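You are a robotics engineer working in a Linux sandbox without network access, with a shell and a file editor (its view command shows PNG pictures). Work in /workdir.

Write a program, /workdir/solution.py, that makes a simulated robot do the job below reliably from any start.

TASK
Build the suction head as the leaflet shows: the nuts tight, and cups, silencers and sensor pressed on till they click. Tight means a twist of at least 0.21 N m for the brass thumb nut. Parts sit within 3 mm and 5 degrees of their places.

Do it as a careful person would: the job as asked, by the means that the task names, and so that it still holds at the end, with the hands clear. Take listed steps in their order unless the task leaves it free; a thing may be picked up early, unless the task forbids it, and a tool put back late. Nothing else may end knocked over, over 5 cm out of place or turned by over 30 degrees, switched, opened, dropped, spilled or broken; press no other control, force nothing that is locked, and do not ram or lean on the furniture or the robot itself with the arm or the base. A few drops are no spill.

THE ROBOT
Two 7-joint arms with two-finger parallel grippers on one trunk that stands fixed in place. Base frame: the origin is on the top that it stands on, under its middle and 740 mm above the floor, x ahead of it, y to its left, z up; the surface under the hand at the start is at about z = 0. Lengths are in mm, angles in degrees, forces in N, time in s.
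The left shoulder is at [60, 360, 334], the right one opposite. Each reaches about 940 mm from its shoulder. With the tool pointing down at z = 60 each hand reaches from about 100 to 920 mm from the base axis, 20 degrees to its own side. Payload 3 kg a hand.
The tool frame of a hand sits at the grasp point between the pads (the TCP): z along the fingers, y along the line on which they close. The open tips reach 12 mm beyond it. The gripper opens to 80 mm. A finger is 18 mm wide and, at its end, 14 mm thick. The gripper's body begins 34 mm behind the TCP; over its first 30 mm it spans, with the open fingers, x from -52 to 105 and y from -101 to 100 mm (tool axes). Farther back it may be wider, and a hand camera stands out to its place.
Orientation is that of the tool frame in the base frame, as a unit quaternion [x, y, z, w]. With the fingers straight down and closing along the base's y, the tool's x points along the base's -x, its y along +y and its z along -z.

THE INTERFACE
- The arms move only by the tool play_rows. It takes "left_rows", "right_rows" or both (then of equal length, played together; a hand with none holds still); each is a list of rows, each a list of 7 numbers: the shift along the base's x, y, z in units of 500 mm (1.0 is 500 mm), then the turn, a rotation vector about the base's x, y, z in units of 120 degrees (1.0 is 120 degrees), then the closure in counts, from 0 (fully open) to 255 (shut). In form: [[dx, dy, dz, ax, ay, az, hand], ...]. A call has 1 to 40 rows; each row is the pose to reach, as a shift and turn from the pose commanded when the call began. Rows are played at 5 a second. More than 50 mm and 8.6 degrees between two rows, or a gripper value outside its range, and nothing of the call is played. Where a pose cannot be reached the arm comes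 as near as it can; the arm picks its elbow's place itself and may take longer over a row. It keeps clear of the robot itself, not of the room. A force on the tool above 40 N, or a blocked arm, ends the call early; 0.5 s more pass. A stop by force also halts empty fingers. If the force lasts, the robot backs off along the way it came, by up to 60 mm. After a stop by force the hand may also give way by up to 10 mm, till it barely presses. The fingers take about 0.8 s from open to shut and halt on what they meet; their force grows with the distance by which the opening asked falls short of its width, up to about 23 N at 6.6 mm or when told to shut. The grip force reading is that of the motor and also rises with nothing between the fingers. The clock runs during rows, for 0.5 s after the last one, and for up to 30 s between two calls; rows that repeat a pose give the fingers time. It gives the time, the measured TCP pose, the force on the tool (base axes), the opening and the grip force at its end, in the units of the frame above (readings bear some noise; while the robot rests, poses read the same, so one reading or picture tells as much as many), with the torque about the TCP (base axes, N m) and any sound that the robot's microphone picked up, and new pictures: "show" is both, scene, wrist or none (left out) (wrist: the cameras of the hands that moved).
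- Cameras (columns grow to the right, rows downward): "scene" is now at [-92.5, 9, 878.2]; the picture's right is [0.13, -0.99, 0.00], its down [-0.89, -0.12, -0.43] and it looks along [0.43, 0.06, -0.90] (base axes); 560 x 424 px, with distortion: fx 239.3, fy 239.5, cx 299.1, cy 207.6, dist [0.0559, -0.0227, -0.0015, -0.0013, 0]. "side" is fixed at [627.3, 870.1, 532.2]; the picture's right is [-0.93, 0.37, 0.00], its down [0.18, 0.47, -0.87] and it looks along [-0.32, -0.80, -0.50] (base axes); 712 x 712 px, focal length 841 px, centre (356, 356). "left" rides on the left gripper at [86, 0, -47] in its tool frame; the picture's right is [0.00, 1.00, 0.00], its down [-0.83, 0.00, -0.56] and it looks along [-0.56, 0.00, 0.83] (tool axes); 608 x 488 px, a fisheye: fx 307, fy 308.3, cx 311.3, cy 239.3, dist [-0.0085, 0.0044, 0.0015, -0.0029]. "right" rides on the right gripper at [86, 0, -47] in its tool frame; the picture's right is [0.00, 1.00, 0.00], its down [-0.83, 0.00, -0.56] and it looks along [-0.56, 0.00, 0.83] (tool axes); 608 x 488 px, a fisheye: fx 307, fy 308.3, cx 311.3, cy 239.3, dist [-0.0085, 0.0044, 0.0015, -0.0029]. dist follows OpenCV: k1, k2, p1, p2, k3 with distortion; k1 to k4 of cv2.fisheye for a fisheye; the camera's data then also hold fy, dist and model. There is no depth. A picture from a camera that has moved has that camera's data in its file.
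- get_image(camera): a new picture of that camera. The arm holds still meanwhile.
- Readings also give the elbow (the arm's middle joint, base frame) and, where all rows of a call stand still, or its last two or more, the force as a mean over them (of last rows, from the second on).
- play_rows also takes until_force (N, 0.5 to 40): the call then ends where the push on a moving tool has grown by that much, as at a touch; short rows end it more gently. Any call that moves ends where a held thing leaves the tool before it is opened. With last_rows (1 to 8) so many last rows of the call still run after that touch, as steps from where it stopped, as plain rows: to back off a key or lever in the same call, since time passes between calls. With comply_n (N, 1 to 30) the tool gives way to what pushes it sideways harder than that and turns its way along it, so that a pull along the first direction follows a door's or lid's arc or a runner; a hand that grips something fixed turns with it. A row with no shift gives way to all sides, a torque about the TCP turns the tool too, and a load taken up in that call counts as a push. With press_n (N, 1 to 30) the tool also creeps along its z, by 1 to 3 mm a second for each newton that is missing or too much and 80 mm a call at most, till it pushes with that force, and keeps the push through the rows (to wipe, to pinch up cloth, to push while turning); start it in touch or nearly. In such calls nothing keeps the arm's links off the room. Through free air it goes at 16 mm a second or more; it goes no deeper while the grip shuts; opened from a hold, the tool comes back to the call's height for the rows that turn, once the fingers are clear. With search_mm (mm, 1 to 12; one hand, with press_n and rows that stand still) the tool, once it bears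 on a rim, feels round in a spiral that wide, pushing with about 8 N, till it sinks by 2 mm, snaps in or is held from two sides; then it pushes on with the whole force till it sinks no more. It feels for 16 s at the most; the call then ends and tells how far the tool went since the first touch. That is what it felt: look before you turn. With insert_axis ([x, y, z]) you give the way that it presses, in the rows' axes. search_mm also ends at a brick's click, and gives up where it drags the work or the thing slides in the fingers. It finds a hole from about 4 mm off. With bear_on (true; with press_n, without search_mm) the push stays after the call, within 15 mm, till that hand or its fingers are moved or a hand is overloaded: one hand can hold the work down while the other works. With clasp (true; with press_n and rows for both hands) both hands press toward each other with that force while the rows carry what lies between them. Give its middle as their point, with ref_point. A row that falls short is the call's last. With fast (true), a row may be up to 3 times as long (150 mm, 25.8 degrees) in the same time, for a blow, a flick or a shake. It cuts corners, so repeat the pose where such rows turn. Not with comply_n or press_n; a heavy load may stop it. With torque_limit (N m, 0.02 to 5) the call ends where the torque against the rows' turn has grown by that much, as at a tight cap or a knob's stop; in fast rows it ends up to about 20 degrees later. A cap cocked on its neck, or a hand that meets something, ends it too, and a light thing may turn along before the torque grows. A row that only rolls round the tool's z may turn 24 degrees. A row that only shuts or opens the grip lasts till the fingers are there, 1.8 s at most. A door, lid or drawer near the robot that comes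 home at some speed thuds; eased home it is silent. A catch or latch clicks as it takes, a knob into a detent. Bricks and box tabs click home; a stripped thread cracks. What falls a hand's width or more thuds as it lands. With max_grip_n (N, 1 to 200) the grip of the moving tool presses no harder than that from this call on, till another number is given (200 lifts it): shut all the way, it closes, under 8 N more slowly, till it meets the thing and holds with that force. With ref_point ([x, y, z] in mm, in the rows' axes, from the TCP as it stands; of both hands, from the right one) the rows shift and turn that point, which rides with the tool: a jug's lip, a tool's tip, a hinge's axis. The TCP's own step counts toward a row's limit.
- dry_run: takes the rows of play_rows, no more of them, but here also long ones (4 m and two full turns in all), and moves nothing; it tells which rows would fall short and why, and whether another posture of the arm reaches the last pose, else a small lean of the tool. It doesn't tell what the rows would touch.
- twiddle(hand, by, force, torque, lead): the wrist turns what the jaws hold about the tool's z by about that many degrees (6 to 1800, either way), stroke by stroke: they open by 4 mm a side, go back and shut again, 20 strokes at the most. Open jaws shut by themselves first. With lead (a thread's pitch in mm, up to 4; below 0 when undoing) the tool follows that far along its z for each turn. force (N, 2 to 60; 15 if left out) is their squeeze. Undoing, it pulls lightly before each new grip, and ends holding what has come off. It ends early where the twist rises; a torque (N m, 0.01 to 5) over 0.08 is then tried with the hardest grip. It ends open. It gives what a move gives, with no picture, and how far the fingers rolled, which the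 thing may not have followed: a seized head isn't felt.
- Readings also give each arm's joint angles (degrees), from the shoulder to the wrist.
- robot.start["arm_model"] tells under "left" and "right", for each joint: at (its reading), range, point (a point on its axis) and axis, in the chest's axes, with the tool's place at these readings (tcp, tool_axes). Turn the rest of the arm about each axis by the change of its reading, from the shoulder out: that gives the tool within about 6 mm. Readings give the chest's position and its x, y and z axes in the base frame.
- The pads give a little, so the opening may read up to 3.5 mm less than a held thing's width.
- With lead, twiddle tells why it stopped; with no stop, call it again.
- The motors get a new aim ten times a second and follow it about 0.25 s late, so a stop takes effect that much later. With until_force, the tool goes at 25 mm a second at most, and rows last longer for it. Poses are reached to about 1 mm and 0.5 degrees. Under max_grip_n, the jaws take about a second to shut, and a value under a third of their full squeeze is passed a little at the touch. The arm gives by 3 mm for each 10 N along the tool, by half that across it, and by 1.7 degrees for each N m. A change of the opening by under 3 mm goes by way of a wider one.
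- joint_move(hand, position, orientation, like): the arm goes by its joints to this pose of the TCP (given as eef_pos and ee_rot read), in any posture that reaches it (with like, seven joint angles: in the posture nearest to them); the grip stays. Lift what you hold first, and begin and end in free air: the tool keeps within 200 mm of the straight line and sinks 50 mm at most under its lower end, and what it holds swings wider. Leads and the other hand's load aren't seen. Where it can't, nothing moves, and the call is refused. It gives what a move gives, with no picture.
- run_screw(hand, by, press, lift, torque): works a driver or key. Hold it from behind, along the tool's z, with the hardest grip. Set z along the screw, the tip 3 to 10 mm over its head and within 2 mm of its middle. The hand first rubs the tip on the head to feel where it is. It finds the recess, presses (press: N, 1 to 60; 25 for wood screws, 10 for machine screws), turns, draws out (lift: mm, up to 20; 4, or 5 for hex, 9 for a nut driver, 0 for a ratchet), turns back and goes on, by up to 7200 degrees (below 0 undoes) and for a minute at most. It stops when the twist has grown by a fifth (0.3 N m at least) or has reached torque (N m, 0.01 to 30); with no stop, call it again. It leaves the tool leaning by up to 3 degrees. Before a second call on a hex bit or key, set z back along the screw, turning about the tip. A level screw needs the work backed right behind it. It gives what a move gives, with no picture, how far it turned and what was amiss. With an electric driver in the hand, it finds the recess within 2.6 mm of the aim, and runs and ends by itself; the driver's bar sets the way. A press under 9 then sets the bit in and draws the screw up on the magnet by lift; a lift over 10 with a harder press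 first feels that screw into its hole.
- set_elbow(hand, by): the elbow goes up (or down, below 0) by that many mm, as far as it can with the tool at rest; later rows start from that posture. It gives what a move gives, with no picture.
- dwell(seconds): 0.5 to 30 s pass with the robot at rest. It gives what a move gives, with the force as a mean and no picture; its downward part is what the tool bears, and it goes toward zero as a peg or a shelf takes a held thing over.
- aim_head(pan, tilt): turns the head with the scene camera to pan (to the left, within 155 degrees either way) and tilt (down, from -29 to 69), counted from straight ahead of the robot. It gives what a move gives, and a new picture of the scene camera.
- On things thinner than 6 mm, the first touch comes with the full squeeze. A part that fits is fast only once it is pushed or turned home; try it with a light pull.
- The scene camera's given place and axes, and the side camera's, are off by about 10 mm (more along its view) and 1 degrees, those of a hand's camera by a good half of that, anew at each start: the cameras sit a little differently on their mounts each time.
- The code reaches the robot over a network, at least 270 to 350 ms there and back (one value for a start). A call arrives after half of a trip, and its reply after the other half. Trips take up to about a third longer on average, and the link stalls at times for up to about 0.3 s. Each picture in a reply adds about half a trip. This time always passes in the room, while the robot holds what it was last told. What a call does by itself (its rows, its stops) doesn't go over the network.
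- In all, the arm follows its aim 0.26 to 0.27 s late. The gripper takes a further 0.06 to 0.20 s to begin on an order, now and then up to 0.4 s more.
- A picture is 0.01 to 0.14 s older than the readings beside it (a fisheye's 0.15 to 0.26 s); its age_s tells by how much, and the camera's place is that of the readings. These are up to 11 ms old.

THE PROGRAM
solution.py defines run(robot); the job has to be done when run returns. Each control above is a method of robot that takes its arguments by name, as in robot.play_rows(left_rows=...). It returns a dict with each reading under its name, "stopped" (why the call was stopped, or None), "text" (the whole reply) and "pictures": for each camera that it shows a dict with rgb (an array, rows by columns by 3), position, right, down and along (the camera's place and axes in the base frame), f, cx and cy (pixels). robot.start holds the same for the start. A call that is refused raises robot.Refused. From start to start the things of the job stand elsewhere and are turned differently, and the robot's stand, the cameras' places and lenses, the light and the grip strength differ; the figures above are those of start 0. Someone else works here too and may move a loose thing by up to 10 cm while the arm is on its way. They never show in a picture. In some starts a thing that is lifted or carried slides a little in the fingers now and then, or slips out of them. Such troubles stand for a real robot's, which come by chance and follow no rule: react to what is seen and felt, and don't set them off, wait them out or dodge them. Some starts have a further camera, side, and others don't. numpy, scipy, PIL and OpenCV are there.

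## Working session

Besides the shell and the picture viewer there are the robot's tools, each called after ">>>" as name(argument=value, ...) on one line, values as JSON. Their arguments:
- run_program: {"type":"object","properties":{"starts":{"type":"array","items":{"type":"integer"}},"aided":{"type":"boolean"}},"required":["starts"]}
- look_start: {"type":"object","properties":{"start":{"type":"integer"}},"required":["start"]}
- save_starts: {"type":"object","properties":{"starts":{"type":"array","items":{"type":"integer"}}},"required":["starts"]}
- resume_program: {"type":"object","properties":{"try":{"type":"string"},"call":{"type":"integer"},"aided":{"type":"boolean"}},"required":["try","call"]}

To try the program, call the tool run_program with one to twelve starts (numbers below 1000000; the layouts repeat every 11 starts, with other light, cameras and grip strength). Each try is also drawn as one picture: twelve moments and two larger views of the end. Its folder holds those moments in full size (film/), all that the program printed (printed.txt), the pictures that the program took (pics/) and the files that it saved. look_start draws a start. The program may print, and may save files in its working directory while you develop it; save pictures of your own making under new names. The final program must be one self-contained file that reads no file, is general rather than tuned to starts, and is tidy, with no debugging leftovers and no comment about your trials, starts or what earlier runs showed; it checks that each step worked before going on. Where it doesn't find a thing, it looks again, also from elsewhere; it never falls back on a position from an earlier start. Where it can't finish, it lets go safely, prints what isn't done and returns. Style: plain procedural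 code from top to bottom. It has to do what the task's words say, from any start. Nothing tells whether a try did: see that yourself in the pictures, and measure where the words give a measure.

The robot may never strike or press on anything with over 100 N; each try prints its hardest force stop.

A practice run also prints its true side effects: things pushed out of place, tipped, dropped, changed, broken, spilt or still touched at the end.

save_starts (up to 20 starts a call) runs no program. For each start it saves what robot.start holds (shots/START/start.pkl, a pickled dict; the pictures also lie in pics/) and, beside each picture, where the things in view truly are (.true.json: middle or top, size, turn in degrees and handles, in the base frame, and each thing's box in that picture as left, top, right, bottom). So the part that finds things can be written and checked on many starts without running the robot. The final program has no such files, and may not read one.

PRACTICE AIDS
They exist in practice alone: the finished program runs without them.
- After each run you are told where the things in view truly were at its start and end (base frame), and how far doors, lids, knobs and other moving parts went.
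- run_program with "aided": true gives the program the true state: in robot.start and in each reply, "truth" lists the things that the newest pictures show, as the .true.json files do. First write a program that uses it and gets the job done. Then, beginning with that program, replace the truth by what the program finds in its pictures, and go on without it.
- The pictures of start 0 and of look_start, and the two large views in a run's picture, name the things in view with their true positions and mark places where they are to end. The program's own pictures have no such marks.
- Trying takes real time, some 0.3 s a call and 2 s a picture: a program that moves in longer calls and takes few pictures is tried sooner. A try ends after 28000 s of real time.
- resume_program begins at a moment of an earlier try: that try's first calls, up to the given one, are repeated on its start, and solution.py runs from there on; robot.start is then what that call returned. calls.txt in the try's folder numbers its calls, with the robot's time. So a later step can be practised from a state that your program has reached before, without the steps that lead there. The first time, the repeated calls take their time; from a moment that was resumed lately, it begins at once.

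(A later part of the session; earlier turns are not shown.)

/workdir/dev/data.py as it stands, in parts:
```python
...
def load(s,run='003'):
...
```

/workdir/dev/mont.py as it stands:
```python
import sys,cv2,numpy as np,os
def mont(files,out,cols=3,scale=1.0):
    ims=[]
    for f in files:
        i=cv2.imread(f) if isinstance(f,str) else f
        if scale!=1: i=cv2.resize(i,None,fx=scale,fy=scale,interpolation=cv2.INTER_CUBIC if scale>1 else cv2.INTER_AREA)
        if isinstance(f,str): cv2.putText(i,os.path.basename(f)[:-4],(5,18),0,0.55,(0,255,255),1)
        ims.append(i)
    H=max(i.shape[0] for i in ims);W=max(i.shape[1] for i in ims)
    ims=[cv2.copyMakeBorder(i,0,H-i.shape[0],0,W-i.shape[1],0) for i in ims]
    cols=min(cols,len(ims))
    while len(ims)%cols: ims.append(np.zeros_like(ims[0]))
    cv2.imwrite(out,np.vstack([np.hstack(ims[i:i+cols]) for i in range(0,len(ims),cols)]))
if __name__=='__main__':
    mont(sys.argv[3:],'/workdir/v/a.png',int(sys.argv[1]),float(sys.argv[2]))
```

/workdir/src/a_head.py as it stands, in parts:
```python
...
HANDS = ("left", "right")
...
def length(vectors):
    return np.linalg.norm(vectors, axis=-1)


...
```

>>> run_program(starts=[3,11,4,9,7,8], aided=true)

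```text
start 3: the program ran to its end; ended at 1562 s after 412 calls; force stops 0; side effects: none; picture: runs/014_start3/film.png
truly, at the start (base frame, mm): slotted side plate middle [172.0, 25.0, 31.0], turned -3.0 degrees; slotted side plate middle [467.0, -173.0, 31.0], turned -24.0 degrees; ejector cartridge middle [251.0, -232.0, 21.0], turned 3.0 degrees; ejector cartridge middle [495.0, -329.0, 21.0], turned 132.0 degrees; suction cup middle [217.0, 250.0, 17.0], turned 30.0 degrees; suction cup middle [413.0, 219.0, 17.0], turned 139.0 degrees; suction cup middle [476.0, 140.0, 17.0], turned 50.0 degrees; suction cup middle [482.0, 387.0, 17.0], turned -34.0 degrees; suction cup middle [91.0, 224.0, 17.0], turned -178.0 degrees; suction cup middle [306.0, 233.0, 17.0], turned -24.0 degrees; brass thumb nut middle [527.0, 320.0, 8.0], turned -108.0 degrees; brass thumb nut middle [163.0, 440.0, 8.0], turned -12.0 degrees; brass thumb nut middle [214.0, -90.0, 8.0], turned -123.0 degrees; brass thumb nut middle [134.0, -206.0, 8.0], turned 102.0 degrees; silencer middle [254.0, -171.0, 17.0], turned -43.0 degrees; silencer middle [492.0, -400.0, 17.0], turned -90.0 degrees
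truly, at the end (base frame, mm): slotted side plate middle [364.0, 129.0, 89.0], turned 90.0 degrees; slotted side plate middle [365.0, -129.0, 89.0], turned -90.0 degrees; ejector cartridge middle [453.0, 30.0, 63.0], turned 33.0 degrees; ejector cartridge middle [453.0, -29.0, 63.0], turned 162.0 degrees; suction cup middle [217.0, 250.0, 17.0], turned 30.0 degrees; suction cup middle [413.0, 219.0, 17.0], turned 139.0 degrees; suction cup middle [476.0, 140.0, 17.0], turned 50.0 degrees; suction cup middle [482.0, 387.0, 17.0], turned -34.0 degrees; suction cup middle [91.0, 224.0, 17.0], turned -178.0 degrees; suction cup middle [306.0, 233.0, 17.0], turned -24.0 degrees; brass thumb nut middle [366.0, 68.0, 66.0], turned 79.0 degrees; brass thumb nut middle [397.0, 116.0, 70.0], turned 175.0 degrees; brass thumb nut middle [397.0, -116.0, 70.0], turned -129.0 degrees; brass thumb nut middle [333.0, -116.0, 70.0], turned 127.0 degrees; silencer middle [453.0, 30.0, 81.0], turned -14.0 degrees; silencer middle [453.0, -30.0, 81.0], turned -45.0 degrees
Not fitted: 3 x nut, 6 x cup, 1 x sensor

start 11: the program ran to its end; ended at 1137 s after 386 calls; force stops 1, the hardest at 40 N; side effects: none; picture: runs/014_start11/film.png
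truly, at the start (base frame, mm): slotted side plate middle [306.0, 151.0, 31.0], turned 85.0 degrees; slotted side plate middle [380.0, -167.0, 31.0], turned -60.0 degrees; ejector cartridge middle [371.0, -374.0, 21.0], turned 121.0 degrees; ejector cartridge middle [492.0, -115.0, 21.0], turned 164.0 degrees; suction cup middle [264.0, 356.0, 25.0], turned 77.0 degrees; suction cup middle [222.0, 257.0, 17.0], turned -94.0 degrees; suction cup middle [491.0, 176.0, 17.0], turned 90.0 degrees; suction cup middle [134.0, 143.0, 17.0], turned -128.0 degrees; suction cup middle [368.0, 242.0, 17.0], turned 39.0 degrees; suction cup middle [607.0, 363.0, 17.0], turned -108.0 degrees; brass thumb nut middle [150.0, 260.0, 8.0], turned 168.0 degrees; brass thumb nut middle [288.0, 515.0, 8.0], turned 98.0 degrees; brass thumb nut middle [197.0, -17.0, 8.0], turned 136.0 degrees; brass thumb nut middle [75.0, -198.0, 8.0], turned -28.0 degrees; silencer middle [508.0, -223.0, 17.0], turned -20.0 degrees; silencer middle [80.0, -92.0, 17.0], turned -144.0 degrees
truly, at the end (base frame, mm): slotted side plate middle [366.0, 127.0, 89.0], turned 90.0 degrees; slotted side plate middle [366.0, -128.0, 89.0], turned -90.0 degrees; ejector cartridge middle [454.0, -30.0, 63.0], turned 166.0 degrees; ejector cartridge middle [452.0, 29.0, 63.0], turned -165.0 degrees; suction cup middle [264.0, 356.0, 25.0], turned 77.0 degrees; suction cup middle [222.0, 257.0, 17.0], turned -94.0 degrees; suction cup middle [491.0, 176.0, 17.0], turned 90.0 degrees; suction cup middle [134.0, 143.0, 17.0], turned -128.0 degrees; suction cup middle [368.0, 242.0, 17.0], turned 39.0 degrees; suction cup middle [607.0, 363.0, 17.0], turned -108.0 degrees; brass thumb nut middle [150.0, 260.0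, 8.0], turned 168.0 degrees; brass thumb nut middle [333.0, 116.0, 70.0], turned -35.0 degrees; brass thumb nut middle [397.0, -116.0, 70.0], turned -63.0 degrees; brass thumb nut middle [333.0, -116.0, 70.0], turned -23.0 degrees; silencer middle [453.0, -30.0, 81.0], turned -48.0 degrees; silencer middle [453.0, 30.0, 81.0], turned -69.0 degrees
Not fitted: 2 x nut, 6 x cup, 1 x sensor

start 4: the program ran to its end; ended at 1172 s after 321 calls; force stops 0; side effects: none; picture: runs/014_start4/film.png
truly, at the start (base frame, mm): slotted side plate middle [171.0, 73.0, 31.0], turned -19.0 degrees; slotted side plate middle [406.0, -126.0, 31.0], turned -86.0 degrees; ejector cartridge middle [335.0, -394.0, 21.0], turned -63.0 degrees; ejector cartridge middle [399.0, -296.0, 21.0], turned 42.0 degrees; suction cup middle [494.0, 357.0, 17.0], turned -162.0 degrees; suction cup middle [238.0, 225.0, 17.0], turned -180.0 degrees; suction cup middle [390.0, 596.0, 17.0], turned 77.0 degrees; suction cup middle [466.0, 271.0, 17.0], turned -50.0 degrees; suction cup middle [302.0, 361.0, 17.0], turned -160.0 degrees; suction cup middle [301.0, 604.0, 17.0], turned 59.0 degrees; brass thumb nut middle [77.0, 150.0, 8.0], turned -49.0 degrees; brass thumb nut middle [485.0, 140.0, 8.0], turned 167.0 degrees; brass thumb nut middle [207.0, -79.0, 8.0], turned 105.0 degrees; brass thumb nut middle [511.0, 31.0, 8.0], turned 30.0 degrees; silencer middle [296.0, -95.0, 17.0], turned 79.0 degrees; silencer middle [174.0, -181.0, 17.0], turned -39.0 degrees
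truly, at the end (base frame, mm): slotted side plate middle [366.0, 228.0, 89.0], turned 90.0 degrees; slotted side plate middle [366.0, -28.0, 89.0], turned -90.0 degrees; ejector cartridge middle [453.0, 70.0, 63.0], turned -62.0 degrees; ejector cartridge middle [454.0, 131.0, 63.0], turned 73.0 degrees; suction cup middle [494.0, 357.0, 17.0], turned -162.0 degrees; suction cup middle [238.0, 225.0, 17.0], turned -180.0 degrees; suction cup middle [390.0, 596.0, 17.0], turned 77.0 degrees; suction cup middle [466.0, 271.0, 17.0], turned -50.0 degrees; suction cup middle [302.0, 361.0, 17.0], turned -160.0 degrees; suction cup middle [301.0, 604.0, 17.0], turned 59.0 degrees; brass thumb nut middle [333.0, 216.0, 70.0], turned -78.0 degrees; brass thumb nut middle [397.0, 216.0, 70.0], turned -145.0 degrees; brass thumb nut middle [333.0, -16.0, 70.0], turned 175.0 degrees; brass thumb nut middle [397.0, -16.0, 70.0], turned 127.0 degrees; silencer middle [453.0, 130.0, 81.0], turned 109.0 degrees; silencer middle [453.0, 70.0, 81.0], turned 6.0 degrees
Not fitted: 1 x nut, 6 x cup, 1 x sensor

start 9: the program ran to its end; ended at 1670 s after 443 calls; force stops 1, the hardest at 40 N; side effects: none; picture: runs/014_start9/film.png
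truly, at the start (base frame, mm): slotted side plate middle [370.0, 111.0, 31.0], turned 57.0 degrees; slotted side plate middle [303.0, -294.0, 31.0], turned -77.0 degrees; ejector cartridge middle [295.0, -182.0, 21.0], turned -108.0 degrees; ejector cartridge middle [476.0, -209.0, 21.0], turned 164.0 degrees; suction cup middle [196.0, -17.0, 17.0], turned -173.0 degrees; suction cup middle [260.0, -17.0, 17.0], turned 5.0 degrees; suction cup middle [189.0, 266.0, 17.0], turned -171.0 degrees; suction cup middle [408.0, 381.0, 17.0], turned 124.0 degrees; suction cup middle [593.0, 304.0, 17.0], turned 165.0 degrees; suction cup middle [504.0, 160.0, 17.0], turned 26.0 degrees; brass thumb nut middle [222.0, 96.0, 8.0], turned 173.0 degrees; brass thumb nut middle [145.0, 206.0, 8.0], turned -1.0 degrees; brass thumb nut middle [301.0, -498.0, 8.0], turned -93.0 degrees; brass thumb nut middle [202.0, -91.0, 8.0], turned 40.0 degrees; silencer middle [114.0, -240.0, 17.0], turned -60.0 degrees; silencer middle [477.0, -524.0, 17.0], turned -178.0 degrees
truly, at the end (base frame, mm): slotted side plate middle [365.0, 28.0, 89.0], turned 90.0 degrees; slotted side plate middle [364.0, -229.0, 89.0], turned -91.0 degrees; ejector cartridge middle [454.0, -71.0, 63.0], turned -78.0 degrees; ejector cartridge middle [453.0, -130.0, 63.0], turned 151.0 degrees; suction cup middle [196.0, -17.0, 17.0], turned -173.0 degrees; suction cup middle [260.0, -17.0, 17.0], turned 5.0 degrees; suction cup middle [189.0, 266.0, 17.0], turned -171.0 degrees; suction cup middle [408.0, 381.0, 17.0], turned 124.0 degrees; suction cup middle [593.0, 304.0, 17.0], turned 165.0 degrees; suction cup middle [504.0, 160.0, 17.0], turned 26.0 degrees; brass thumb nut middle [333.0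, 16.0, 70.0], turned 172.0 degrees; brass thumb nut middle [397.0, 16.0, 70.0], turned -20.0 degrees; brass thumb nut middle [333.0, -216.0, 70.0], turned 126.0 degrees; brass thumb nut middle [334.0, -216.0, 86.0], turned 0.0 degrees; silencer middle [453.0, -70.0, 81.0], turned -90.0 degrees; silencer middle [453.0, -130.0, 81.0], turned -119.0 degrees
Not fitted: 3 x nut, 6 x cup, 1 x sensor

start 7: the program crashed; ended at 730 s after 212 calls; force stops 0; side effects: none; picture: runs/014_start7/film.png
truly, at the start (base frame, mm): slotted side plate middle [370.0, 131.0, 31.0], turned 89.0 degrees; slotted side plate middle [126.0, -227.0, 31.0], turned 18.0 degrees; ejector cartridge middle [261.0, -119.0, 21.0], turned -35.0 degrees; ejector cartridge middle [534.0, -371.0, 21.0], turned 15.0 degrees; suction cup middle [574.0, 286.0, 17.0], turned 55.0 degrees; suction cup middle [436.0, 237.0, 17.0], turned 158.0 degrees; suction cup middle [358.0, 479.0, 17.0], turned -137.0 degrees; suction cup middle [192.0, 102.0, 17.0], turned 67.0 degrees; suction cup middle [64.0, 238.0, 17.0], turned -77.0 degrees; suction cup middle [473.0, 173.0, 17.0], turned 16.0 degrees; brass thumb nut middle [266.0, 485.0, 8.0], turned -82.0 degrees; brass thumb nut middle [138.0, 5.0, 8.0], turned 9.0 degrees; brass thumb nut middle [220.0, 16.0, 8.0], turned -89.0 degrees; brass thumb nut middle [208.0, -436.0, 8.0], turned -83.0 degrees; silencer middle [268.0, -173.0, 17.0], turned -76.0 degrees; silencer middle [448.0, -133.0, 17.0], turned 63.0 degrees
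truly, at the end (base frame, mm): slotted side plate middle [366.0, -129.0, 89.0], turned -90.0 degrees; slotted side plate middle [365.0, 127.0, 89.0], turned 90.0 degrees; ejector cartridge middle [453.0, 30.0, 63.0], turned -35.0 degrees; ejector cartridge middle [453.0, -30.0, 63.0], turned 67.0 degrees; suction cup middle [574.0, 286.0, 17.0], turned 55.0 degrees; suction cup middle [436.0, 237.0, 17.0], turned 158.0 degrees; suction cup middle [358.0, 479.0, 17.0], turned -137.0 degrees; suction cup middle [192.0, 102.0, 17.0], turned 67.0 degrees; suction cup middle [64.0, 238.0, 17.0], turned -77.0 degrees; suction cup middle [473.0, 173.0, 17.0], turned 16.0 degrees; brass thumb nut middle [333.0, 116.0, 70.0], turned 149.0 degrees; brass thumb nut middle [160.0, -161.0, 8.0], turned 8.0 degrees; brass thumb nut middle [397.0, 116.0, 70.0], turned -141.0 degrees; brass thumb nut middle [208.0, -436.0, 8.0], turned -83.0 degrees; silencer middle [453.0, -30.0, 81.0], turned -76.0 degrees; silencer middle [453.0, 30.0, 81.0], turned 94.0 degrees
last):
  File "<frozen runpy>", line 203, in _run_module_as_main
  File "<frozen runpy>", line 88, in _run_code
  File "solution.py", line 1467, in run
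    try: _run(_Proxy(robot))
         ~~~~^^^^^^^^^^^^^^^
  File "solution.py", line 1409, in run
    fit_all(job, kind)
    ~~~~~~~^^^^^^^^^^^
  File "solution.py", line 1392, in fit_all
    if not any(bring(job, part, seats[0]) for part in parts):
           ~~~^^^^^^^^^^^^^^^^^^^^^^^^^^^^^^^^^^^^^^^^^^^^^^
  File "solution.py", line 1392, in <genexpr>
    if not any(bring(job, part, seats[0]) for part in parts):
               ~~~~~^^^^^^^^^^^^^^^^^^^^^
  File "solution.py", line 1455, in f
    try: r=g(*a,**k)
           ~^^^^^^^^
  File "solution.py", line 1353, in bring
    set_down(job, hand, kind, grip, end)
    ~~~~~~~~^^^^^^^^^^^^^^^^^^^^^^^^^^^^
  File "solution.py", line 1455, in f
    try: r=g(*a,**k)
           ~^^^^^^^^
  File "solution.py", line 1226, in set_down
    look_again(job, part)
    ~~~~~~~~~~^^^^^^^^^^^
  File "solution.py", line 1455, in f
    try: r=g(*a,**k)
           ~^^^^^^^^
  File "solution.py", line 955, in look_again
    views = views_around(job, place, 3, 25)
  File "solution.py", line 946, in views_around
    seen = look_from(job, hand, [pose])
  File "solution.py", line 891, in look_from
    return [view_now(job, hand) for pose in poses if travel(job, hand, pose, look=True)]
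                                                     ~~~~~~^^^^^^^^^^^^^^^^^^^^^^^^^^^^
  File "solution.py", line 863, in travel
    return bool(way) and arm_follows(job, hand, way) and not move(job, hand, way, look) and has_arrived(job, hand, pose, 10)
                                                             ~~~~^^^^^^^^^^^^^^^^^^^^^^
  File "solution.py", line 833, in move
    stopped = play(job, show="wrist" if look and not poses else "none", **{hand + "_rows": rows}, **options)
  File "solution.py", line 822, in play
    job["reply"] = job["robot"].play_rows(**arguments)
                   ~~~~~~~~~~~~~~~~~~~~~~^^^^^^^^^^^^^
  File "solution.py", line 1439, in f
    try: r=getattr(s.r,name)(**kw)
           ~~~~~~~~~~~~~~~~~^^^^^^
           ~~~~~~~~~~~~^^
Refused: row 1 steps farther than a row can; nothing moved

start 8: the program ran to its end; ended at 1244 s after 355 calls; force stops 0; side effects: none; picture: runs/014_start8/film.png
truly, at the start (base frame, mm): slotted side plate middle [443.0, 113.0, 31.0], turned -67.0 degrees; slotted side plate middle [517.0, -305.0, 31.0], turned 178.0 degrees; ejector cartridge middle [188.0, -135.0, 21.0], turned 173.0 degrees; ejector cartridge middle [174.0, -548.0, 21.0], turned -1.0 degrees; suction cup middle [266.0, 333.0, 15.0], turned 7.0 degrees; suction cup middle [601.0, 232.0, 17.0], turned 163.0 degrees; suction cup middle [558.0, 354.0, 17.0], turned -99.0 degrees; suction cup middle [190.0, 195.0, 17.0], turned -112.0 degrees; suction cup middle [246.0, 92.0, 17.0], turned 33.0 degrees; suction cup middle [388.0, 383.0, 17.0], turned -31.0 degrees; brass thumb nut middle [174.0, -19.0, 8.0], turned 123.0 degrees; brass thumb nut middle [479.0, 16.0, 8.0], turned 19.0 degrees; brass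 thumb nut middle [234.0, 17.0, 8.0], turned -151.0 degrees; brass thumb nut middle [125.0, -157.0, 8.0], turned 18.0 degrees; silencer middle [451.0, -548.0, 17.0], turned 51.0 degrees; silencer middle [475.0, -400.0, 17.0], turned -105.0 degrees
truly, at the end (base frame, mm): slotted side plate middle [366.0, 27.0, 89.0], turned 90.0 degrees; slotted side plate middle [365.0, -229.0, 89.0], turned -90.0 degrees; ejector cartridge middle [453.0, -69.0, 63.0], turned -157.0 degrees; ejector cartridge middle [453.0, -130.0, 63.0], turned 73.0 degrees; suction cup middle [266.0, 333.0, 15.0], turned 7.0 degrees; suction cup middle [601.0, 232.0, 17.0], turned 163.0 degrees; suction cup middle [558.0, 354.0, 17.0], turned -99.0 degrees; suction cup middle [190.0, 195.0, 17.0], turned -112.0 degrees; suction cup middle [246.0, 92.0, 17.0], turned 33.0 degrees; suction cup middle [388.0, 383.0, 17.0], turned -31.0 degrees; brass thumb nut middle [333.0, -216.0, 70.0], turned 17.0 degrees; brass thumb nut middle [397.0, 16.0, 70.0], turned 111.0 degrees; brass thumb nut middle [333.0, 16.0, 70.0], turned 173.0 degrees; brass thumb nut middle [397.0, -216.0, 70.0], turned 39.0 degrees; silencer middle [453.0, -130.0, 81.0], turned 110.0 degrees; silencer middle [453.0, -70.0, 81.0], turned -60.0 degrees
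Not fitted: 2 x nut, 6 x cup, 1 x sensor
```

```bash
cd /workdir; grep -v PARTS runs/014_start4/log.txt | cut -c1-190 | sed -E 's/the force on the tool changed by as much as was[a-z ;]*/FORCE/; s/it sank and bears again[a-z ,;]*/SANK/; s/the torque grew by[a-z ,;]*/TORQUE/' | sed -n '14,62p;150,215p'
```

```text
  #13 t48 r 10  [358.8, -297.1, 241.2] 50.1 34.4 op 80.1 F [-0.3, -0.2, -0.3]    PIC
< survey True cpu 20.3 
BASE [365.09734843  99.81975136   0.        ] 0.027202207517070656 {'left': array([ 5.11686538, -3.22621054, -5.74206548,  0.3478139 ,  0.05470975,
        0.71568929]), 'right': array([-4.96379305, -2.38018902,  5.33124493,  0.60193056,  0.28538477,
       -0.32290914])}
> bring  nut@[485.1, 140.3, 8.0] s0.50 None
  > choose_plan  nut@[485.1, 140.3, 8.0] s0.50 None
    #14 t76 r 10  [400.7, -589.2, 312.2] -20.2 25.5 op 80.1 F [0.4, -0.4, 0.0]    
  < choose_plan plan(left table grip [488.2, 140.3, 19.5, 0.0, 20.0] end [582.7, 481.4, 19.5, 30.0, 20.0])  
  > take  nut@[485.1, 140.3, 8.0] s0.50 plan(left table grip [488.2, 140.3, 19.5, 0.0, 20.0] end [582.7, 481.4, 19.5, 30.0, 20.0])
    #16 t81 l 18  [503.0, 139.8, 64.2] 0.1 19.8 op 43.0 F [-0.3, -0.4, 0.6]    PIC
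    #17 t85 l 10 {'until_force': 6} [488.3, 141.3, 21.4] 0.1 19.9 op 43.0 F [0.5, -0.2, 0.3]    
    #18 t86 l 2  [488.2, 142.0, 21.7] 0.1 19.9 op 26.1 F [0.0, 0.1, 0.7]    
  < take True  nut@[485.1, 140.3, 8.0] s0.50
  #19 t92 l 25  [583.5, 481.1, 47.5] 29.9 20.1 op 26.1 F [1.1, 0.2, -0.4]    PIC
  > set_down  left nut  [582.7, 481.4, 19.5, 30.0, 20.0]
    #20 t96 l 11 {'until_force': 2.5} [582.2, 481.2, 21.4] 29.9 19.8 op 25.9 F [0.5, 0.1, -0.2] row 11 (left hand): the force on the tool changed by as muc   
    #21 t97 l 2  [582.2, 481.2, 21.3] 29.9 19.8 op 34.9 F [-0.2, -0.4, -0.8]    
    #22 t99 l 6  [595.7, 488.2, 62.7] 29.9 19.8 op 34.9 F [0.4, -0.4, 0.1]    PIC
  < set_down None  
< bring True  
> bring  cartridge@[400.0, -295.8, 21.0] s0.63 cartridge@[453.1, 129.9, 63.0]
  > choose_plan  cartridge@[400.0, -295.8, 21.0] s0.63 cartridge@[453.1, 129.9, 63.0]
    #23 t107 l 11  [398.8, 592.7, 311.9] 20.1 24.8 op 34.9 F [0.3, -0.1, 0.1]    
  < choose_plan plan(right seat grip [400.0, -295.8, 37.0, 30.0, 0.0] end [453.1, 129.9, 79.0, 75.0, 0.0])  
  > take  cartridge@[400.0, -295.8, 21.0] s0.63 plan(right seat grip [400.0, -295.8, 37.0, 30.0, 0.0] end [453.1, 129.9, 79.0, 75.0, 0.0])
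    #25 t111 r 14  [399.6, -293.6, 87.7] 30.0 0.1 op 31.5 F [-0.7, 0.0, 0.8]    PIC
    #26 t114 r 11 {'until_force': 6} [401.0, -299.5, 36.0] 30.0 -0.1 op 31.5 F [0.2, 0.8, -0.3]    
    #27 t116 r 4  [399.1, -295.0, 86.8] 29.9 0.0 op 31.5 F [0.4, 0.4, 0.1]    
    > look_again  cartridge@[399.2, -296.3, 21.0] s0.65
      #28 t118 r 7  [378.3, -308.6, 178.6] 30.0 9.0 op 79.9 F [0.7, 0.0, -1.1]    PIC
      #29 t122 r 15  [410.7, -316.4, 175.3] 120.0 9.4 op 79.9 F [-1.2, 0.3, 0.6]    PIC
      #30 t126 r 14  [420.5, -284.4, 176.6] -150.2 9.4 op 79.9 F [-0.2, 0.8, -0.2]    PIC
    < look_again None  
  < take False  cartridge@[399.2, -296.3, 21.0] s0.65
< bring True  
> bring  cartridge@[335.6, -393.9, 21.0] s0.64 cartridge@[453.1, 69.9, 63.0]
  > choose_plan  cartridge@[335.6, -393.9, 21.0] s0.64 cartridge@[453.1, 69.9, 63.0]
    #31 right hand would fall short: row 18 (row 18: joint 4 at its end (1 is at the shoulder); short by 31.0 mm and 0.0 degrees; another posture of the arm reaches the last pose)
    #32 right hand would fall short: row 16 (row 16: joint 4 at its end (1 is at the shoulder); short by 30.0 mm and 0.0 degrees; another posture of the arm reaches the last pose)
    #33 right hand would fall short: row 11 (row 11: joint 4 at its end (1 is at the shoulder); short by 31.0 mm and 0.0 degrees; another posture of the arm reaches the last pose)
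    #34 right hand would fall short: row 14 (row 14: joint 4 at its end (1 is at the shoulder); short by 30.0 mm and 0.0 degrees; another posture of the arm reaches the last pose)
    #35 t135 r 23  [405.9, -509.3, 275.4] 39.3 20.8 op 79.9 F [0.6, 0.5, 0.6]    
    #36 t137 r 8  [398.8, -591.0, 309.4] -20.2 25.0 op 79.9 F [-0.9, -1.1, -0.1]    
    #37 left hand would fall short: row 13, 14, 17, 18, 19 (row 13: the arm would meet the other arm; short by 24.0 mm and 1.0 degrees; another posture of the arm reaches the last pose)
    #38 left hand would fall short: row 13, 14, 15, 17, 18, 19 (row 13: the arm would meet the other arm; short by 24.0 mm and 1.0 degrees; another posture of the arm reaches the last pose)
    #39 left hand would fall short: row 13, 14, 15, 17, 18, 19 (row 13: the arm would meet the other arm; short by 24.0 mm and 1.0 degrees; another posture of the arm reaches the last pose)
    #40 left hand would fall short: row 13, 14, 15, 17, 18, 19 (row 13: the arm would meet the other arm; short by 24.0 mm and 2.0 degrees; another posture of the arm reaches the last pose)
  < choose_plan plan(right table grip [335.9, -394.1, 37.0, 135.0, -10.0] end [540.0, -380.5, 37.0, 90.0, -10.0]) cpu 1.8 
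  > choose_plan  plate@[171.9, 73.1, 31.0] s0.48 plate@[365.0, 227.8, 89.0]
  < choose_plan plan(left seat grip [200.3, 63.4, 54.0, -108.8, 0.0] end [365.0, 257.8, 112.0, 0.0, 0.0])  
  > take  plate@[171.9, 73.1, 31.0] s0.48 plan(left seat grip [200.3, 63.4, 54.0, -108.8, 0.0] end [365.0, 257.8, 112.0, 0.0, 0.0])
    #84 t268 l 9  [199.1, 61.8, 105.7] -108.8 0.0 op 20.1 F [-0.2, -0.5, -0.5]    PIC
    #85 t271 l 11 {'until_force': 6} [200.6, 62.8, 53.6] -109.1 0.3 op 20.1 F [0.0, 0.2, 0.5]    
    #86 t273 l 2  [200.6, 62.9, 53.7] -109.1 0.3 op 3.9 F [-0.1, 0.3, 0.6]    
  < take True  plate@[171.3, 72.1, 31.0] s0.53
  #87 t280 l 28  [364.9, 258.7, 141.3] 0.2 -0.1 op 3.9 F [0.5, -0.3, -1.5]    PIC
  > press_in  left plate [365.0, 257.8, 112.0, 0.0, 0.0]
    #88 t283 l 9 {'until_force': 5} [365.9, 257.8, 111.4] -0.1 -0.0 op 3.9 F [-0.5, 0.5, -0.6] row 9 (left hand): the force on the tool changed by as much   
  < press_in True  
  #89 t284 l 2  [365.3, 257.8, 111.5] -0.1 0.0 op 12.7 F [0.1, -0.1, 0.8]    
  #90 t286 l 6  [364.7, 257.9, 156.4] -0.1 0.0 op 12.7 F [-1.1, -0.7, 0.7]    PIC
  > is_seen_in   plate@[365.0, 227.8, 89.0]
  < is_seen_in True  
  SEAT plate ([0.2, -0.5, 0.0] 0.41)
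< bring True  
> bring  plate@[406.4, -125.6, 31.0] s0.55 plate@[365.2, -28.2, 89.0]
  > choose_plan  plate@[406.4, -125.6, 31.0] s0.55 plate@[365.2, -28.2, 89.0]
    #91 t290 l 10  [400.8, 588.4, 312.2] 20.1 24.9 op 12.7 F [0.1, 0.2, 0.4]    
  < choose_plan plan(right seat grip [408.3, -155.6, 54.0, 3.6, 0.0] end [365.2, -58.2, 112.0, 0.0, 0.0])  
  > take  plate@[406.4, -125.6, 31.0] s0.55 plan(right seat grip [408.3, -155.6, 54.0, 3.6, 0.0] end [365.2, -58.2, 112.0, 0.0, 0.0])
    #93 t295 r 14  [408.7, -154.8, 103.3] 3.6 0.2 op 20.6 F [-0.1, 0.1, 0.0]    PIC
    #94 t298 r 10 {'until_force': 6} [407.5, -158.4, 54.8] 3.9 -0.2 op 20.6 F [-0.5, -0.2, -0.7]    
    #95 t300 r 2  [407.5, -158.4, 54.7] 3.9 -0.2 op 3.8 F [0.0, -0.7, -0.4]    
  < take True  plate@[406.5, -126.5, 31.0] s0.61
  #96 t303 r 12  [364.6, -58.1, 142.2] -0.0 0.0 op 3.8 F [-0.5, -0.6, -1.0]    PIC
  > press_in  right plate [365.2, -58.2, 112.0, 0.0, 0.0]
    #97 t306 r 9 {'until_force': 5} [365.2, -57.6, 112.6] -0.0 0.0 op 3.8 F [-1.9, -0.9, 1.6] row 9 (right hand): the force on the tool changed by as muc   
  < press_in True  
  #98 t307 r 2  [366.2, -57.3, 112.6] -0.0 0.0 op 12.8 F [0.1, -0.7, -0.5]    
  #99 t310 r 6  [365.9, -58.5, 158.4] -0.0 0.0 op 12.8 F [0.5, 0.7, 0.1]    PIC
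  > is_seen_in   plate@[365.2, -28.2, 89.0]
  < is_seen_in True  
  SEAT plate ([-0.2, 0.4, 0.2] 0.37)
< bring True  
> bring  nut@[207.2, -79.4, 8.0] s0.66 nut@[333.2, -16.2, 70.0]
  > choose_plan  nut@[207.2, -79.4, 8.0] s0.66 nut@[333.2, -16.2, 70.0]
  < choose_plan plan(right seat grip [207.2, -79.4, 20.0, 30.0, 0.0] end [333.2, -16.2, 82.0, 130.0, 0.0])  
  > take  nut@[207.2, -79.4, 8.0] s0.66 plan(right seat grip [207.2, -79.4, 20.0, 30.0, 0.0] end [333.2, -16.2, 82.0, 130.0, 0.0])
    #101 t314 r 11  [207.8, -79.1, 69.3] 30.0 0.2 op 41.9 F [-0.4, -0.8, 0.2]    PIC
    #102 t317 r 10 {'until_force': 6} [207.0, -79.2, 20.2] 30.0 -0.2 op 41.9 F [-0.6, 0.0, -0.3]    
    #103 t318 r 2  [207.1, -79.3, 20.3] 29.9 -0.2 op 25.9 F [1.5, -0.1, -0.4]    
  < take True  nut@[207.5, -79.0, 8.0] s0.64
  #104 t325 r 30  [333.7, -16.3, 111.4] 129.9 0.3 op 25.9 F [0.3, -0.3, -0.4]    PIC
  > start_thread  right [333.2, -16.2, 62.0] [333.2, -16.2, 82.0, 130.0, 0.0]
    #105 t328 r 8 {'until_force': 4} [333.3, -16.6, 89.9] 129.8 -0.1 op 25.1 F [-0.7, -0.7, -0.1] row 8 (right hand): the force on the tool changed by as muc   
    #106 t333 r 10 {'press_n': 8, 'search_mm': 3} [333.3, -16.6, 89.8] 130.4 -0.1 op 25.2 F [1.0, 0.7, 0.2] row 10 (right hand): SANK[0.0, 0.0, 0.0] 
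    #107 t337 r 12 {'torque_limit': 0.2} [332.5, -16.5, 89.4] 50.4 -0.3 op 25.1 F [0.6, -0.5, 4.4]    
    > resists_pull  right
      #108 t339 r 6 {'until_force': 3} [332.5, -16.5, 89.4] 50.6 -0.3 op 25.1 F [-0.1, 0.2, -0.1] row 3 (right hand): the force on the tool changed by as muc   
    < resists_pull True  
  < start_thread True  
  > tighten  right [333.2, -16.2, 62.0] 90.03
    #109 t340 r 2  [332.6, -16.5, 89.4] 50.6 0.2 op 35.5 F [-0.1, -0.4, -0.1]    
    #110 t344 r 14  [334.1, -16.4, 87.3] 129.9 -0.2 op 35.5 F [-0.6, 0.8, -0.7]    
    #111 t356 r 35 {'torque_limit': 0.15} [333.1, -16.0, 88.3] 49.9 -0.1 op 25.3 F [0.4, -0.3, -0.9]    
    #112 t357 r 2  [332.9, -14.9, 88.3] 50.1 -0.1 op 35.3 F [-0.4, 0.1, 0.0]    
    #113 t360 r 12  [332.6, -17.4, 88.0] 130.3 0.1 op 35.3 F [-1.1, -0.2, 0.7]    
    #114 t372 r 35 {'torque_limit': 0.15} [333.3, -15.8, 88.4] 49.6 -0.3 op 27.0 F [-0.4, 0.4, 0.0]    
    #115 t374 r 2  [333.2, -15.8, 89.2] 49.6 -0.2 op 35.0 F [-0.4, 0.9, 0.7]    
    #116 t378 r 14  [333.2, -16.9, 87.3] 129.9 0.2 op 35.0 F [0.0, 0.1, 0.1]    
    #117 t391 r 35 {'torque_limit': 0.15} [333.6, -15.6, 87.1] 50.1 -0.3 op 26.8 F [3.8, 2.2, -2.1]    
    #118 t393 r 2  [333.4, -15.6, 85.7] 50.2 -0.4 op 35.3 F [-0.6, 0.7, 0.5]    
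    #119 t396 r 12  [332.4, -15.9, 89.8] 129.9 0.4 op 35.3 F [1.2, -0.9, -0.1]    
    #120 t407 r 35 {'torque_limit': 0.15} [332.9, -16.4, 87.5] 49.9 -0.1 op 26.6 F [-3.6, 0.1, 0.6]    
```

```bash
cd /workdir; for s in 3 11 4 9 7 8; do echo == $s; grep -E "^ *(< (take|press_in|start_thread|tighten|is_seen_in|resists_pull) False|> (look_again|search_every|find_dropped|put_aside))|left the|passed its" runs/014_start$s/log.txt | cut -c1-100 | sed 's/^ *//' | tr '\n' ';' | cut -c1-1800; echo; grep SEAT runs/014_start$s/log.txt | awk '{printf "%s %s ", substr($2,1,3), $NF}'; echo; done
```

```text
== 3
> look_again  plate@[172.7, 24.6, 31.0] s0.50;< take False  plate@[172.7, 24.6, 31.0] s0.50;< is_seen_in False  ;> look_again  nut@[396.8, 116.1, 70.0];< resists_pull False  ;< tighten False  ;> look_again  nut@[396.8, 116.1, 70.0];> look_again  nut@[230.4, -40.7, 71.3] t90 s0.45;< take False cpu 1.6 nut@[230.4, -40.7, 71.3] t90 s0.45;> look_again  nut@[396.3, 117.1, 71.3] t90 s0.52;< take False cpu 1.1 nut@[396.3, 117.1, 71.3] t90 s0.52;< resists_pull False  ;< tighten False  ;> look_again  nut@[397.1, -115.9, 70.0];> look_again  nut@[393.9, 116.2, 71.3] t90 s0.52;< take False  nut@[393.9, 116.2, 71.3] t90 s0.52;

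car 0.58) car 0.56) sil 0.69) sil 0.81) pla 0.59) pla 0.44) nut 0.63) nut 0.28) nut 0.65) nut 0.67) 
== 11
> look_again  silencer@[507.9, -223.0, 16.5] s0.73;< take False cpu 1.5 silencer@[507.9, -223.0, 16.5] s0.73;> look_again  plate@[306.0, 151.3, 31.0] s0.41;< take False  plate@[306.0, 151.3, 31.0] s0.41;> look_again  nut@[161.7, -142.2, 8.0] s0.44;< take False  nut@[288.6, 514.8, 8.0] s0.66;> look_again  nut@[288.6, 514.8, 8.0] s0.66;< take False  nut@[288.6, 514.8, 8.0] s0.66;< is_seen_in False  ;> look_again  nut@[333.1, 115.7, 70.0];< resists_pull False  ;< resists_pull False  ;< start_thread False  ;> put_aside  right nut ;> look_again  nut@[559.8, -300.9, 8.0] s0.57;#270 t847 r 7 {'until_force': 3} [397.3, -115.7, 90.2] 90.2 0.0 op 10.6 F [0.1, 0.4, 0.7] row 7 ;> look_again  nut@[176.9, -77.0, 66.0] s0.40;< take False  nut@[176.9, -77.0, 66.0] s0.40;

car 0.52) car 0.52) sil 0.70) sil 0.73) pla 0.40) pla 0.39) nut 0.24) nut 0.59) nut 0.59) 
== 4
> look_again  cartridge@[399.2, -296.3, 21.0] s0.65;< take False  cartridge@[399.2, -296.3, 21.0] s0.65;> look_again  nut@[579.9, 479.7, 8.0] s0.64;< take False  nut@[579.9, 479.7, 8.0] s0.64;< is_seen_in False  ;> look_again  nut@[397.0, 215.8, 70.0];> search_everywhere  nut;

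car 0.58) car 0.58) sil 0.59) sil 0.62) pla 0.41) pla 0.37) nut 0.56) nut 0.57) nut 0.62) nut 0.25) 
== 9
#125 t339 r 10 {'press_n': 8, 'search_mm': 3} [332.5, -216.0, 85.6] 130.2 0.1 op 25.7 F [0.3, -0;< start_thread False  ;> put_aside  right nut ;> look_again  nut@[541.0, -400.4, 8.0] s0.56;< tighten False  ;> look_again  nut@[332.9, -216.2, 70.0];< resists_pull False  ;< resists_pull False  ;< start_thread False  ;> put_aside  left nut ;< resists_pull False  ;< tighten False  ;> look_again  nut@[332.9, -216.2, 70.0];< tighten False  ;> look_again  nut@[332.9, 15.8, 70.0];> look_again  nut@[329.3, 15.6, 71.3] t90 s0.46;< take False  nut@[329.3, 15.6, 71.3] t90 s0.46;

car 0.57) car 0.53) sil 0.80) sil 0.79) pla 0.34) pla 0.43) nut 0.64) nut 0.60) nut 0.43) nut 0.63) 
== 7
< take False  plate@[369.3, 136.0, 31.0] s0.38;> look_again  plate@[369.3, 135.5, 31.0] s0.48;< take False  plate@[369.3, 135.5, 31.0] s0.48;< press_in False  ;> put_aside  left plate ;> look_again  nut@[160.7, -161.7, 8.0] s0.52;

car 0.55) car 0.54) sil 0.79) sil 0.80) pla 0.50) pla 0.47) nut 0.60) nut 0.57) 
== 8
< press_in False  ;> put_aside  right plate ;< is_seen_in False  ;> look_again  nut@[332.8, 15.9, 70.0];> look_again  nut@[330.9, 14.3, 71.3] t90 s0.52;< take False cpu 1.7 nut@[330.9, 14.3, 71.3] t90 s0.52;> look_again  nut@[336.2, 16.1, 71.3] t90 s0.44;< take False cpu 1.6 nut@[336.2, 16.1, 71.3] t90 s0.44;< is_seen_in False  ;> look_again  nut@[396.8, 15.9, 70.0];> look_again  nut@[329.6, 16.6, 71.3] t90 s0.45;< take False  nut@[329.6, 16.6, 71.3] t90 s0.45;> look_again  nut@[329.6, 16.6, 71.3] t90 s0.45;< take False cpu 1.0 nut@[329.6, 16.6, 71.3] t90 s0.45;> look_again  nut@[336.3, 16.5, 71.3] t90 s0.44;< take False cpu 1.0 nut@[336.3, 16.5, 71.3] t90 s0.44;

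car 0.59) car 0.55) sil 0.81) sil 0.82) pla 0.53) pla 0.52) nut 0.62) nut 0.15) nut 0.55) nut 0.20) 
```

```bash
cd /workdir/dev; cat > t15.py <<'EOF'
from lib import *
import collections
txt=collections.Counter()
for s in (3,11,4,9,7,8):
    C=pickle.load(open(f'/workdir/runs/014_start{s}/calls.pkl','rb'))
    cmd={h:np.array(C[0][3][h+'_eef_pos']) for h in HANDS};E=[];prev={h:np.zeros(3) for h in HANDS}
    for n,name,kw,r in C[1:]:
        if name!='play_rows': continue
        for h in HANDS:
            if h+'_rows' not in kw: continue
            rows=np.array(kw[h+'_rows'])[:,:3]*500;m=np.array(r[h+'_eef_pos']);st=r['stopped']
            pts=np.vstack([np.zeros(3),rows]);d=np.diff(pts,axis=0);nz=[i for i in range(len(d)) if length(d[i])>1e-6]
            dl=d[nz[-1]] if nz else np.zeros(3);hold=len(d)-1-nz[-1] if nz else 9
            if not st: cmd[h]=cmd[h]+rows[-1]
            elif 'line' in st:
                u=rows[-1]/length(rows[-1]);cmd[h]=cmd[h]+u*((m-cmd[h])@u)
            else: cmd[h]=m.copy()
            if st: txt[st.split(': ',1)[-1][:200]]+=1
            e=m-cmd[h]
            if not st and nz and 'torque_limit' not in kw: E.append([*e,*(e-prev[h]),e@dl/length(dl),length(dl),hold])
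            if s==4 and n<100 and h=='right': print(n,h[0],m,'e',e.round(1),'last',dl.round(1),hold,'STOP' if st else '')
            prev[h]=e
    E=np.array(E);print(s,'mean',E[:,:3].mean(0),'sd',E[:,:3].std(0),'sd diff',E[:,3:6].std(0),'along',E[:,6].mean().round(2),'max',np.abs(E[:,:3]).max(0))
for k,v in txt.items(): print(v,k)
EOF
python t15.py
```

```text
3 mean [-0.32  0.11 -0.22] sd [0.75 0.79 1.15] sd diff [0.56 0.53 0.78] along -0.1 max [ 5.11  3.36 10.41]
11 mean [ 0.8  -1.07  4.5 ] sd [ 4.09  3.33 19.46] sd diff [1.95 1.41 7.18] along -2.33 max [18.36 14.19 88.2 ]
1 r [ 424.7 -332.   364.7] e [ 0.2 -2.   2.4] last [-18.4 -31.9   8.8] 2 
2 r [ 398.  -588.5  308.2] e [-1.8 -0.5  0.6] last [ -3.5 -36.9  -7.8] 2 
9 r [317.  121.4 250.7] e [-1.3 -0.4  0.5] last [-4.3 37.4 -3. ] 2 
10 r [392.  129.1 202.5] e [ 0.2 -0.5  0.7] last [ 8.1  0.9 -5.3] 2 
11 r [428.8  79.2 250.7] e [0.6 0.8 0.8] last [ 2.2 -3.1  2.9] 2 
12 r [371.8 -95.5 245.3] e [-1.   1.3 -0.7] last [ -5.8 -18.4  -0.4] 2 
13 r [ 358.8 -297.1  241.2] e [-0.8  0.1 -1.8] last [ -6.  -23.9  -0.3] 2 
14 r [ 400.7 -589.2  312.2] e [-0.1  0.9  0.4] last [  5.  -35.2   8.3] 0 
25 r [ 399.6 -293.6   87.7] e [-0.4  3.3  1. ] last [  0.   0. -10.] 2 
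26 r [ 401.  -299.5   36. ] e [1.4 0.1 0. ] last [-0.  -0.2 -4.6] 0 
27 r [ 399.1 -295.    86.8] e [ 0.5  0.9 -0.2] last [-0.2  0.9 12.8] 0 
28 r [ 378.3 -308.6  178.6] e [0.5 0.6 1.6] last [-6.9 -4.4 26.4] 2 
29 r [ 410.7 -316.4  175.3] e [-0.   1.3  0.1] last [ 2.5 -0.6 -0.1] 2 
30 r [ 420.5 -284.4  176.6] e [ 0.4  1.1 -0.1] last [0.8 2.7 0.1] 2 
35 r [ 405.9 -509.3  275.4] e [0.9 1.4 0.4] last [ -0.7 -10.    4.3] 0 
36 r [ 398.8 -591.   309.4] e [-0.3  0.4 -0.2] last [ -0.7 -10.    4.3] 0 
42 r [ 341.5 -399.    86.5] e [-0.8  1.6  0.1] last [  0.    0.  -12.2] 2 
43 r [ 335.7 -394.5   37.5] e [-0.1  1.4  0.7] last [-0.6  0.4 -4.5] 0 
44 r [ 335.6 -394.6   37.6] e [-0.2  1.3  0.8] last [0. 0. 0.] 9 
45 r [ 539.4 -379.4   65.4] e [-0.8  2.4 -0.8] last [  0.    0.  -18.3] 2 
46 r [ 540.6 -381.8   37.2] e [-0.2  1.  -0. ] last [ 0.1 -0.1 -2.9] 0 STOP
47 r [ 540.6 -381.7   37.2] e [-0.2  1.1 -0. ] last [0. 0. 0.] 9 
48 r [ 540.2 -389.9   81.6] e [-0.6  0.8  0.1] last [ 0.  -2.  11.1] 2 
50 r [ 540.3 -381.6   86.1] e [-1.2  0.2 -0.8] last [  0.   0. -10.] 2 
51 r [ 541.7 -380.    38.5] e [-0.3  1.5  0.7] last [ 0.1  0.  -4.9] 0 
52 r [ 541.5 -379.8   38.4] e [-0.5  1.7  0.6] last [0. 0. 0.] 9 
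53 r [453.5  69.  108.2] e [-0.2  0.8 -0.2] last [  0.   0. -13.] 2 
54 r [453.6  70.2 100.6] e [0.  1.8 0. ] last [-0.   0.1 -3.6] 0 STOP
55 r [451.4  71.5  80.3] e [0. 0. 0.] last [0. 0. 0.] 9 STOP
56 r [451.4  71.5  80.3] e [0. 0. 0.] last [0. 0. 0.] 9 
57 r [450.9  70.8 124.1] e [-0.1 -1.1 -1.2] last [-0.1  0.1 11.2] 2 
59 r [ 399.3 -293.9   86.9] e [ 0.   0.7 -1.3] last [  0.   0. -10.] 2 
60 r [ 398.6 -296.8   38.1] e [-1.  -0.  -0.2] last [ 0.  -0.2 -5. ] 0 
61 r [ 398.6 -296.9   38.1] e [-1.  -0.1 -0.2] last [0. 0. 0.] 9 
62 r [452.9 128.5 109.6] e [-1.2 -1.5  0.4] last [  0.    0.  -21.5] 2 
63 r [454.  130.3  80. ] e [-0.3 -0.9 -0. ] last [ 0.   0.2 -3.7] 0 STOP
64 r [455.2 130.3  80. ] e [ 0.9 -0.9 -0. ] last [0. 0. 0.] 9 
65 r [453.8 129.8 124.9] e [-0.5 -1.3 -0.1] last [ 0.  -0.  11.2] 2 
66 r [ 402.3 -589.   309.7] e [ 1.8 -0.3 -0.4] last [ -2.6 -34.3   8.8] 0 
93 r [ 408.7 -154.8  103.3] e [ 2.1  0.3 -1.3] last [  0.5  35.8 -17. ] 2 
94 r [ 407.5 -158.4   54.8] e [ 1.1 -1.6 -0.5] last [-0.  -0.2 -4.9] 0 
95 r [ 407.5 -158.4   54.7] e [ 1.1 -1.6 -0.6] last [0. 0. 0.] 9 
96 r [364.6 -58.1 142.2] e [ 0.5 -1.5 -0.4] last [-14.4  32.5   1. ] 2 
97 r [365.2 -57.6 112.6] e [ 0.6 -1.   0. ] last [ 0.1 -0.  -3.7] 0 STOP
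98 r [366.2 -57.3 112.6] e [ 1.6 -0.7  0. ] last [0. 0. 0.] 9 
99 r [365.9 -58.5 158.4] e [ 1.3 -1.9  0.8] last [ 0.   0.  11.2] 2 
4 mean [-0.05  0.04  0.28] sd [0.8  1.28 0.9 ] sd diff [0.94 0.95 1.01] along -0.04 max [2.16 3.71 3.36]
9 mean [-0.1   0.02 -0.26] sd [1.46 0.82 1.07] sd diff [0.52 0.56 0.68] along -0.22 max [8.51 4.08 6.59]
7 mean [-0.9   0.61 -0.22] sd [2.21 2.46 0.67] sd diff [1.19 1.85 0.63] along -0.48 max [10.23 18.09  3.89]
8 mean [ 0.18  0.11 -0.49] sd [0.94 0.82 4.13] sd diff [0.87 0.97 0.89] along 0.22 max [ 5.86  2.88 24.3 ]
125 the force on the tool changed by as much as was asked; the commanded pose now lies on the row's line, as far along as the tool got
26 it sank and bears again, or is held from two sides; the commanded pose is now the measured one
50 the torque grew by the amount asked; the commanded pose is now the measured one
2 the force on the tool passed its limit at 40 N (the readings are from after the stop); the commanded pose is now the measured one
```

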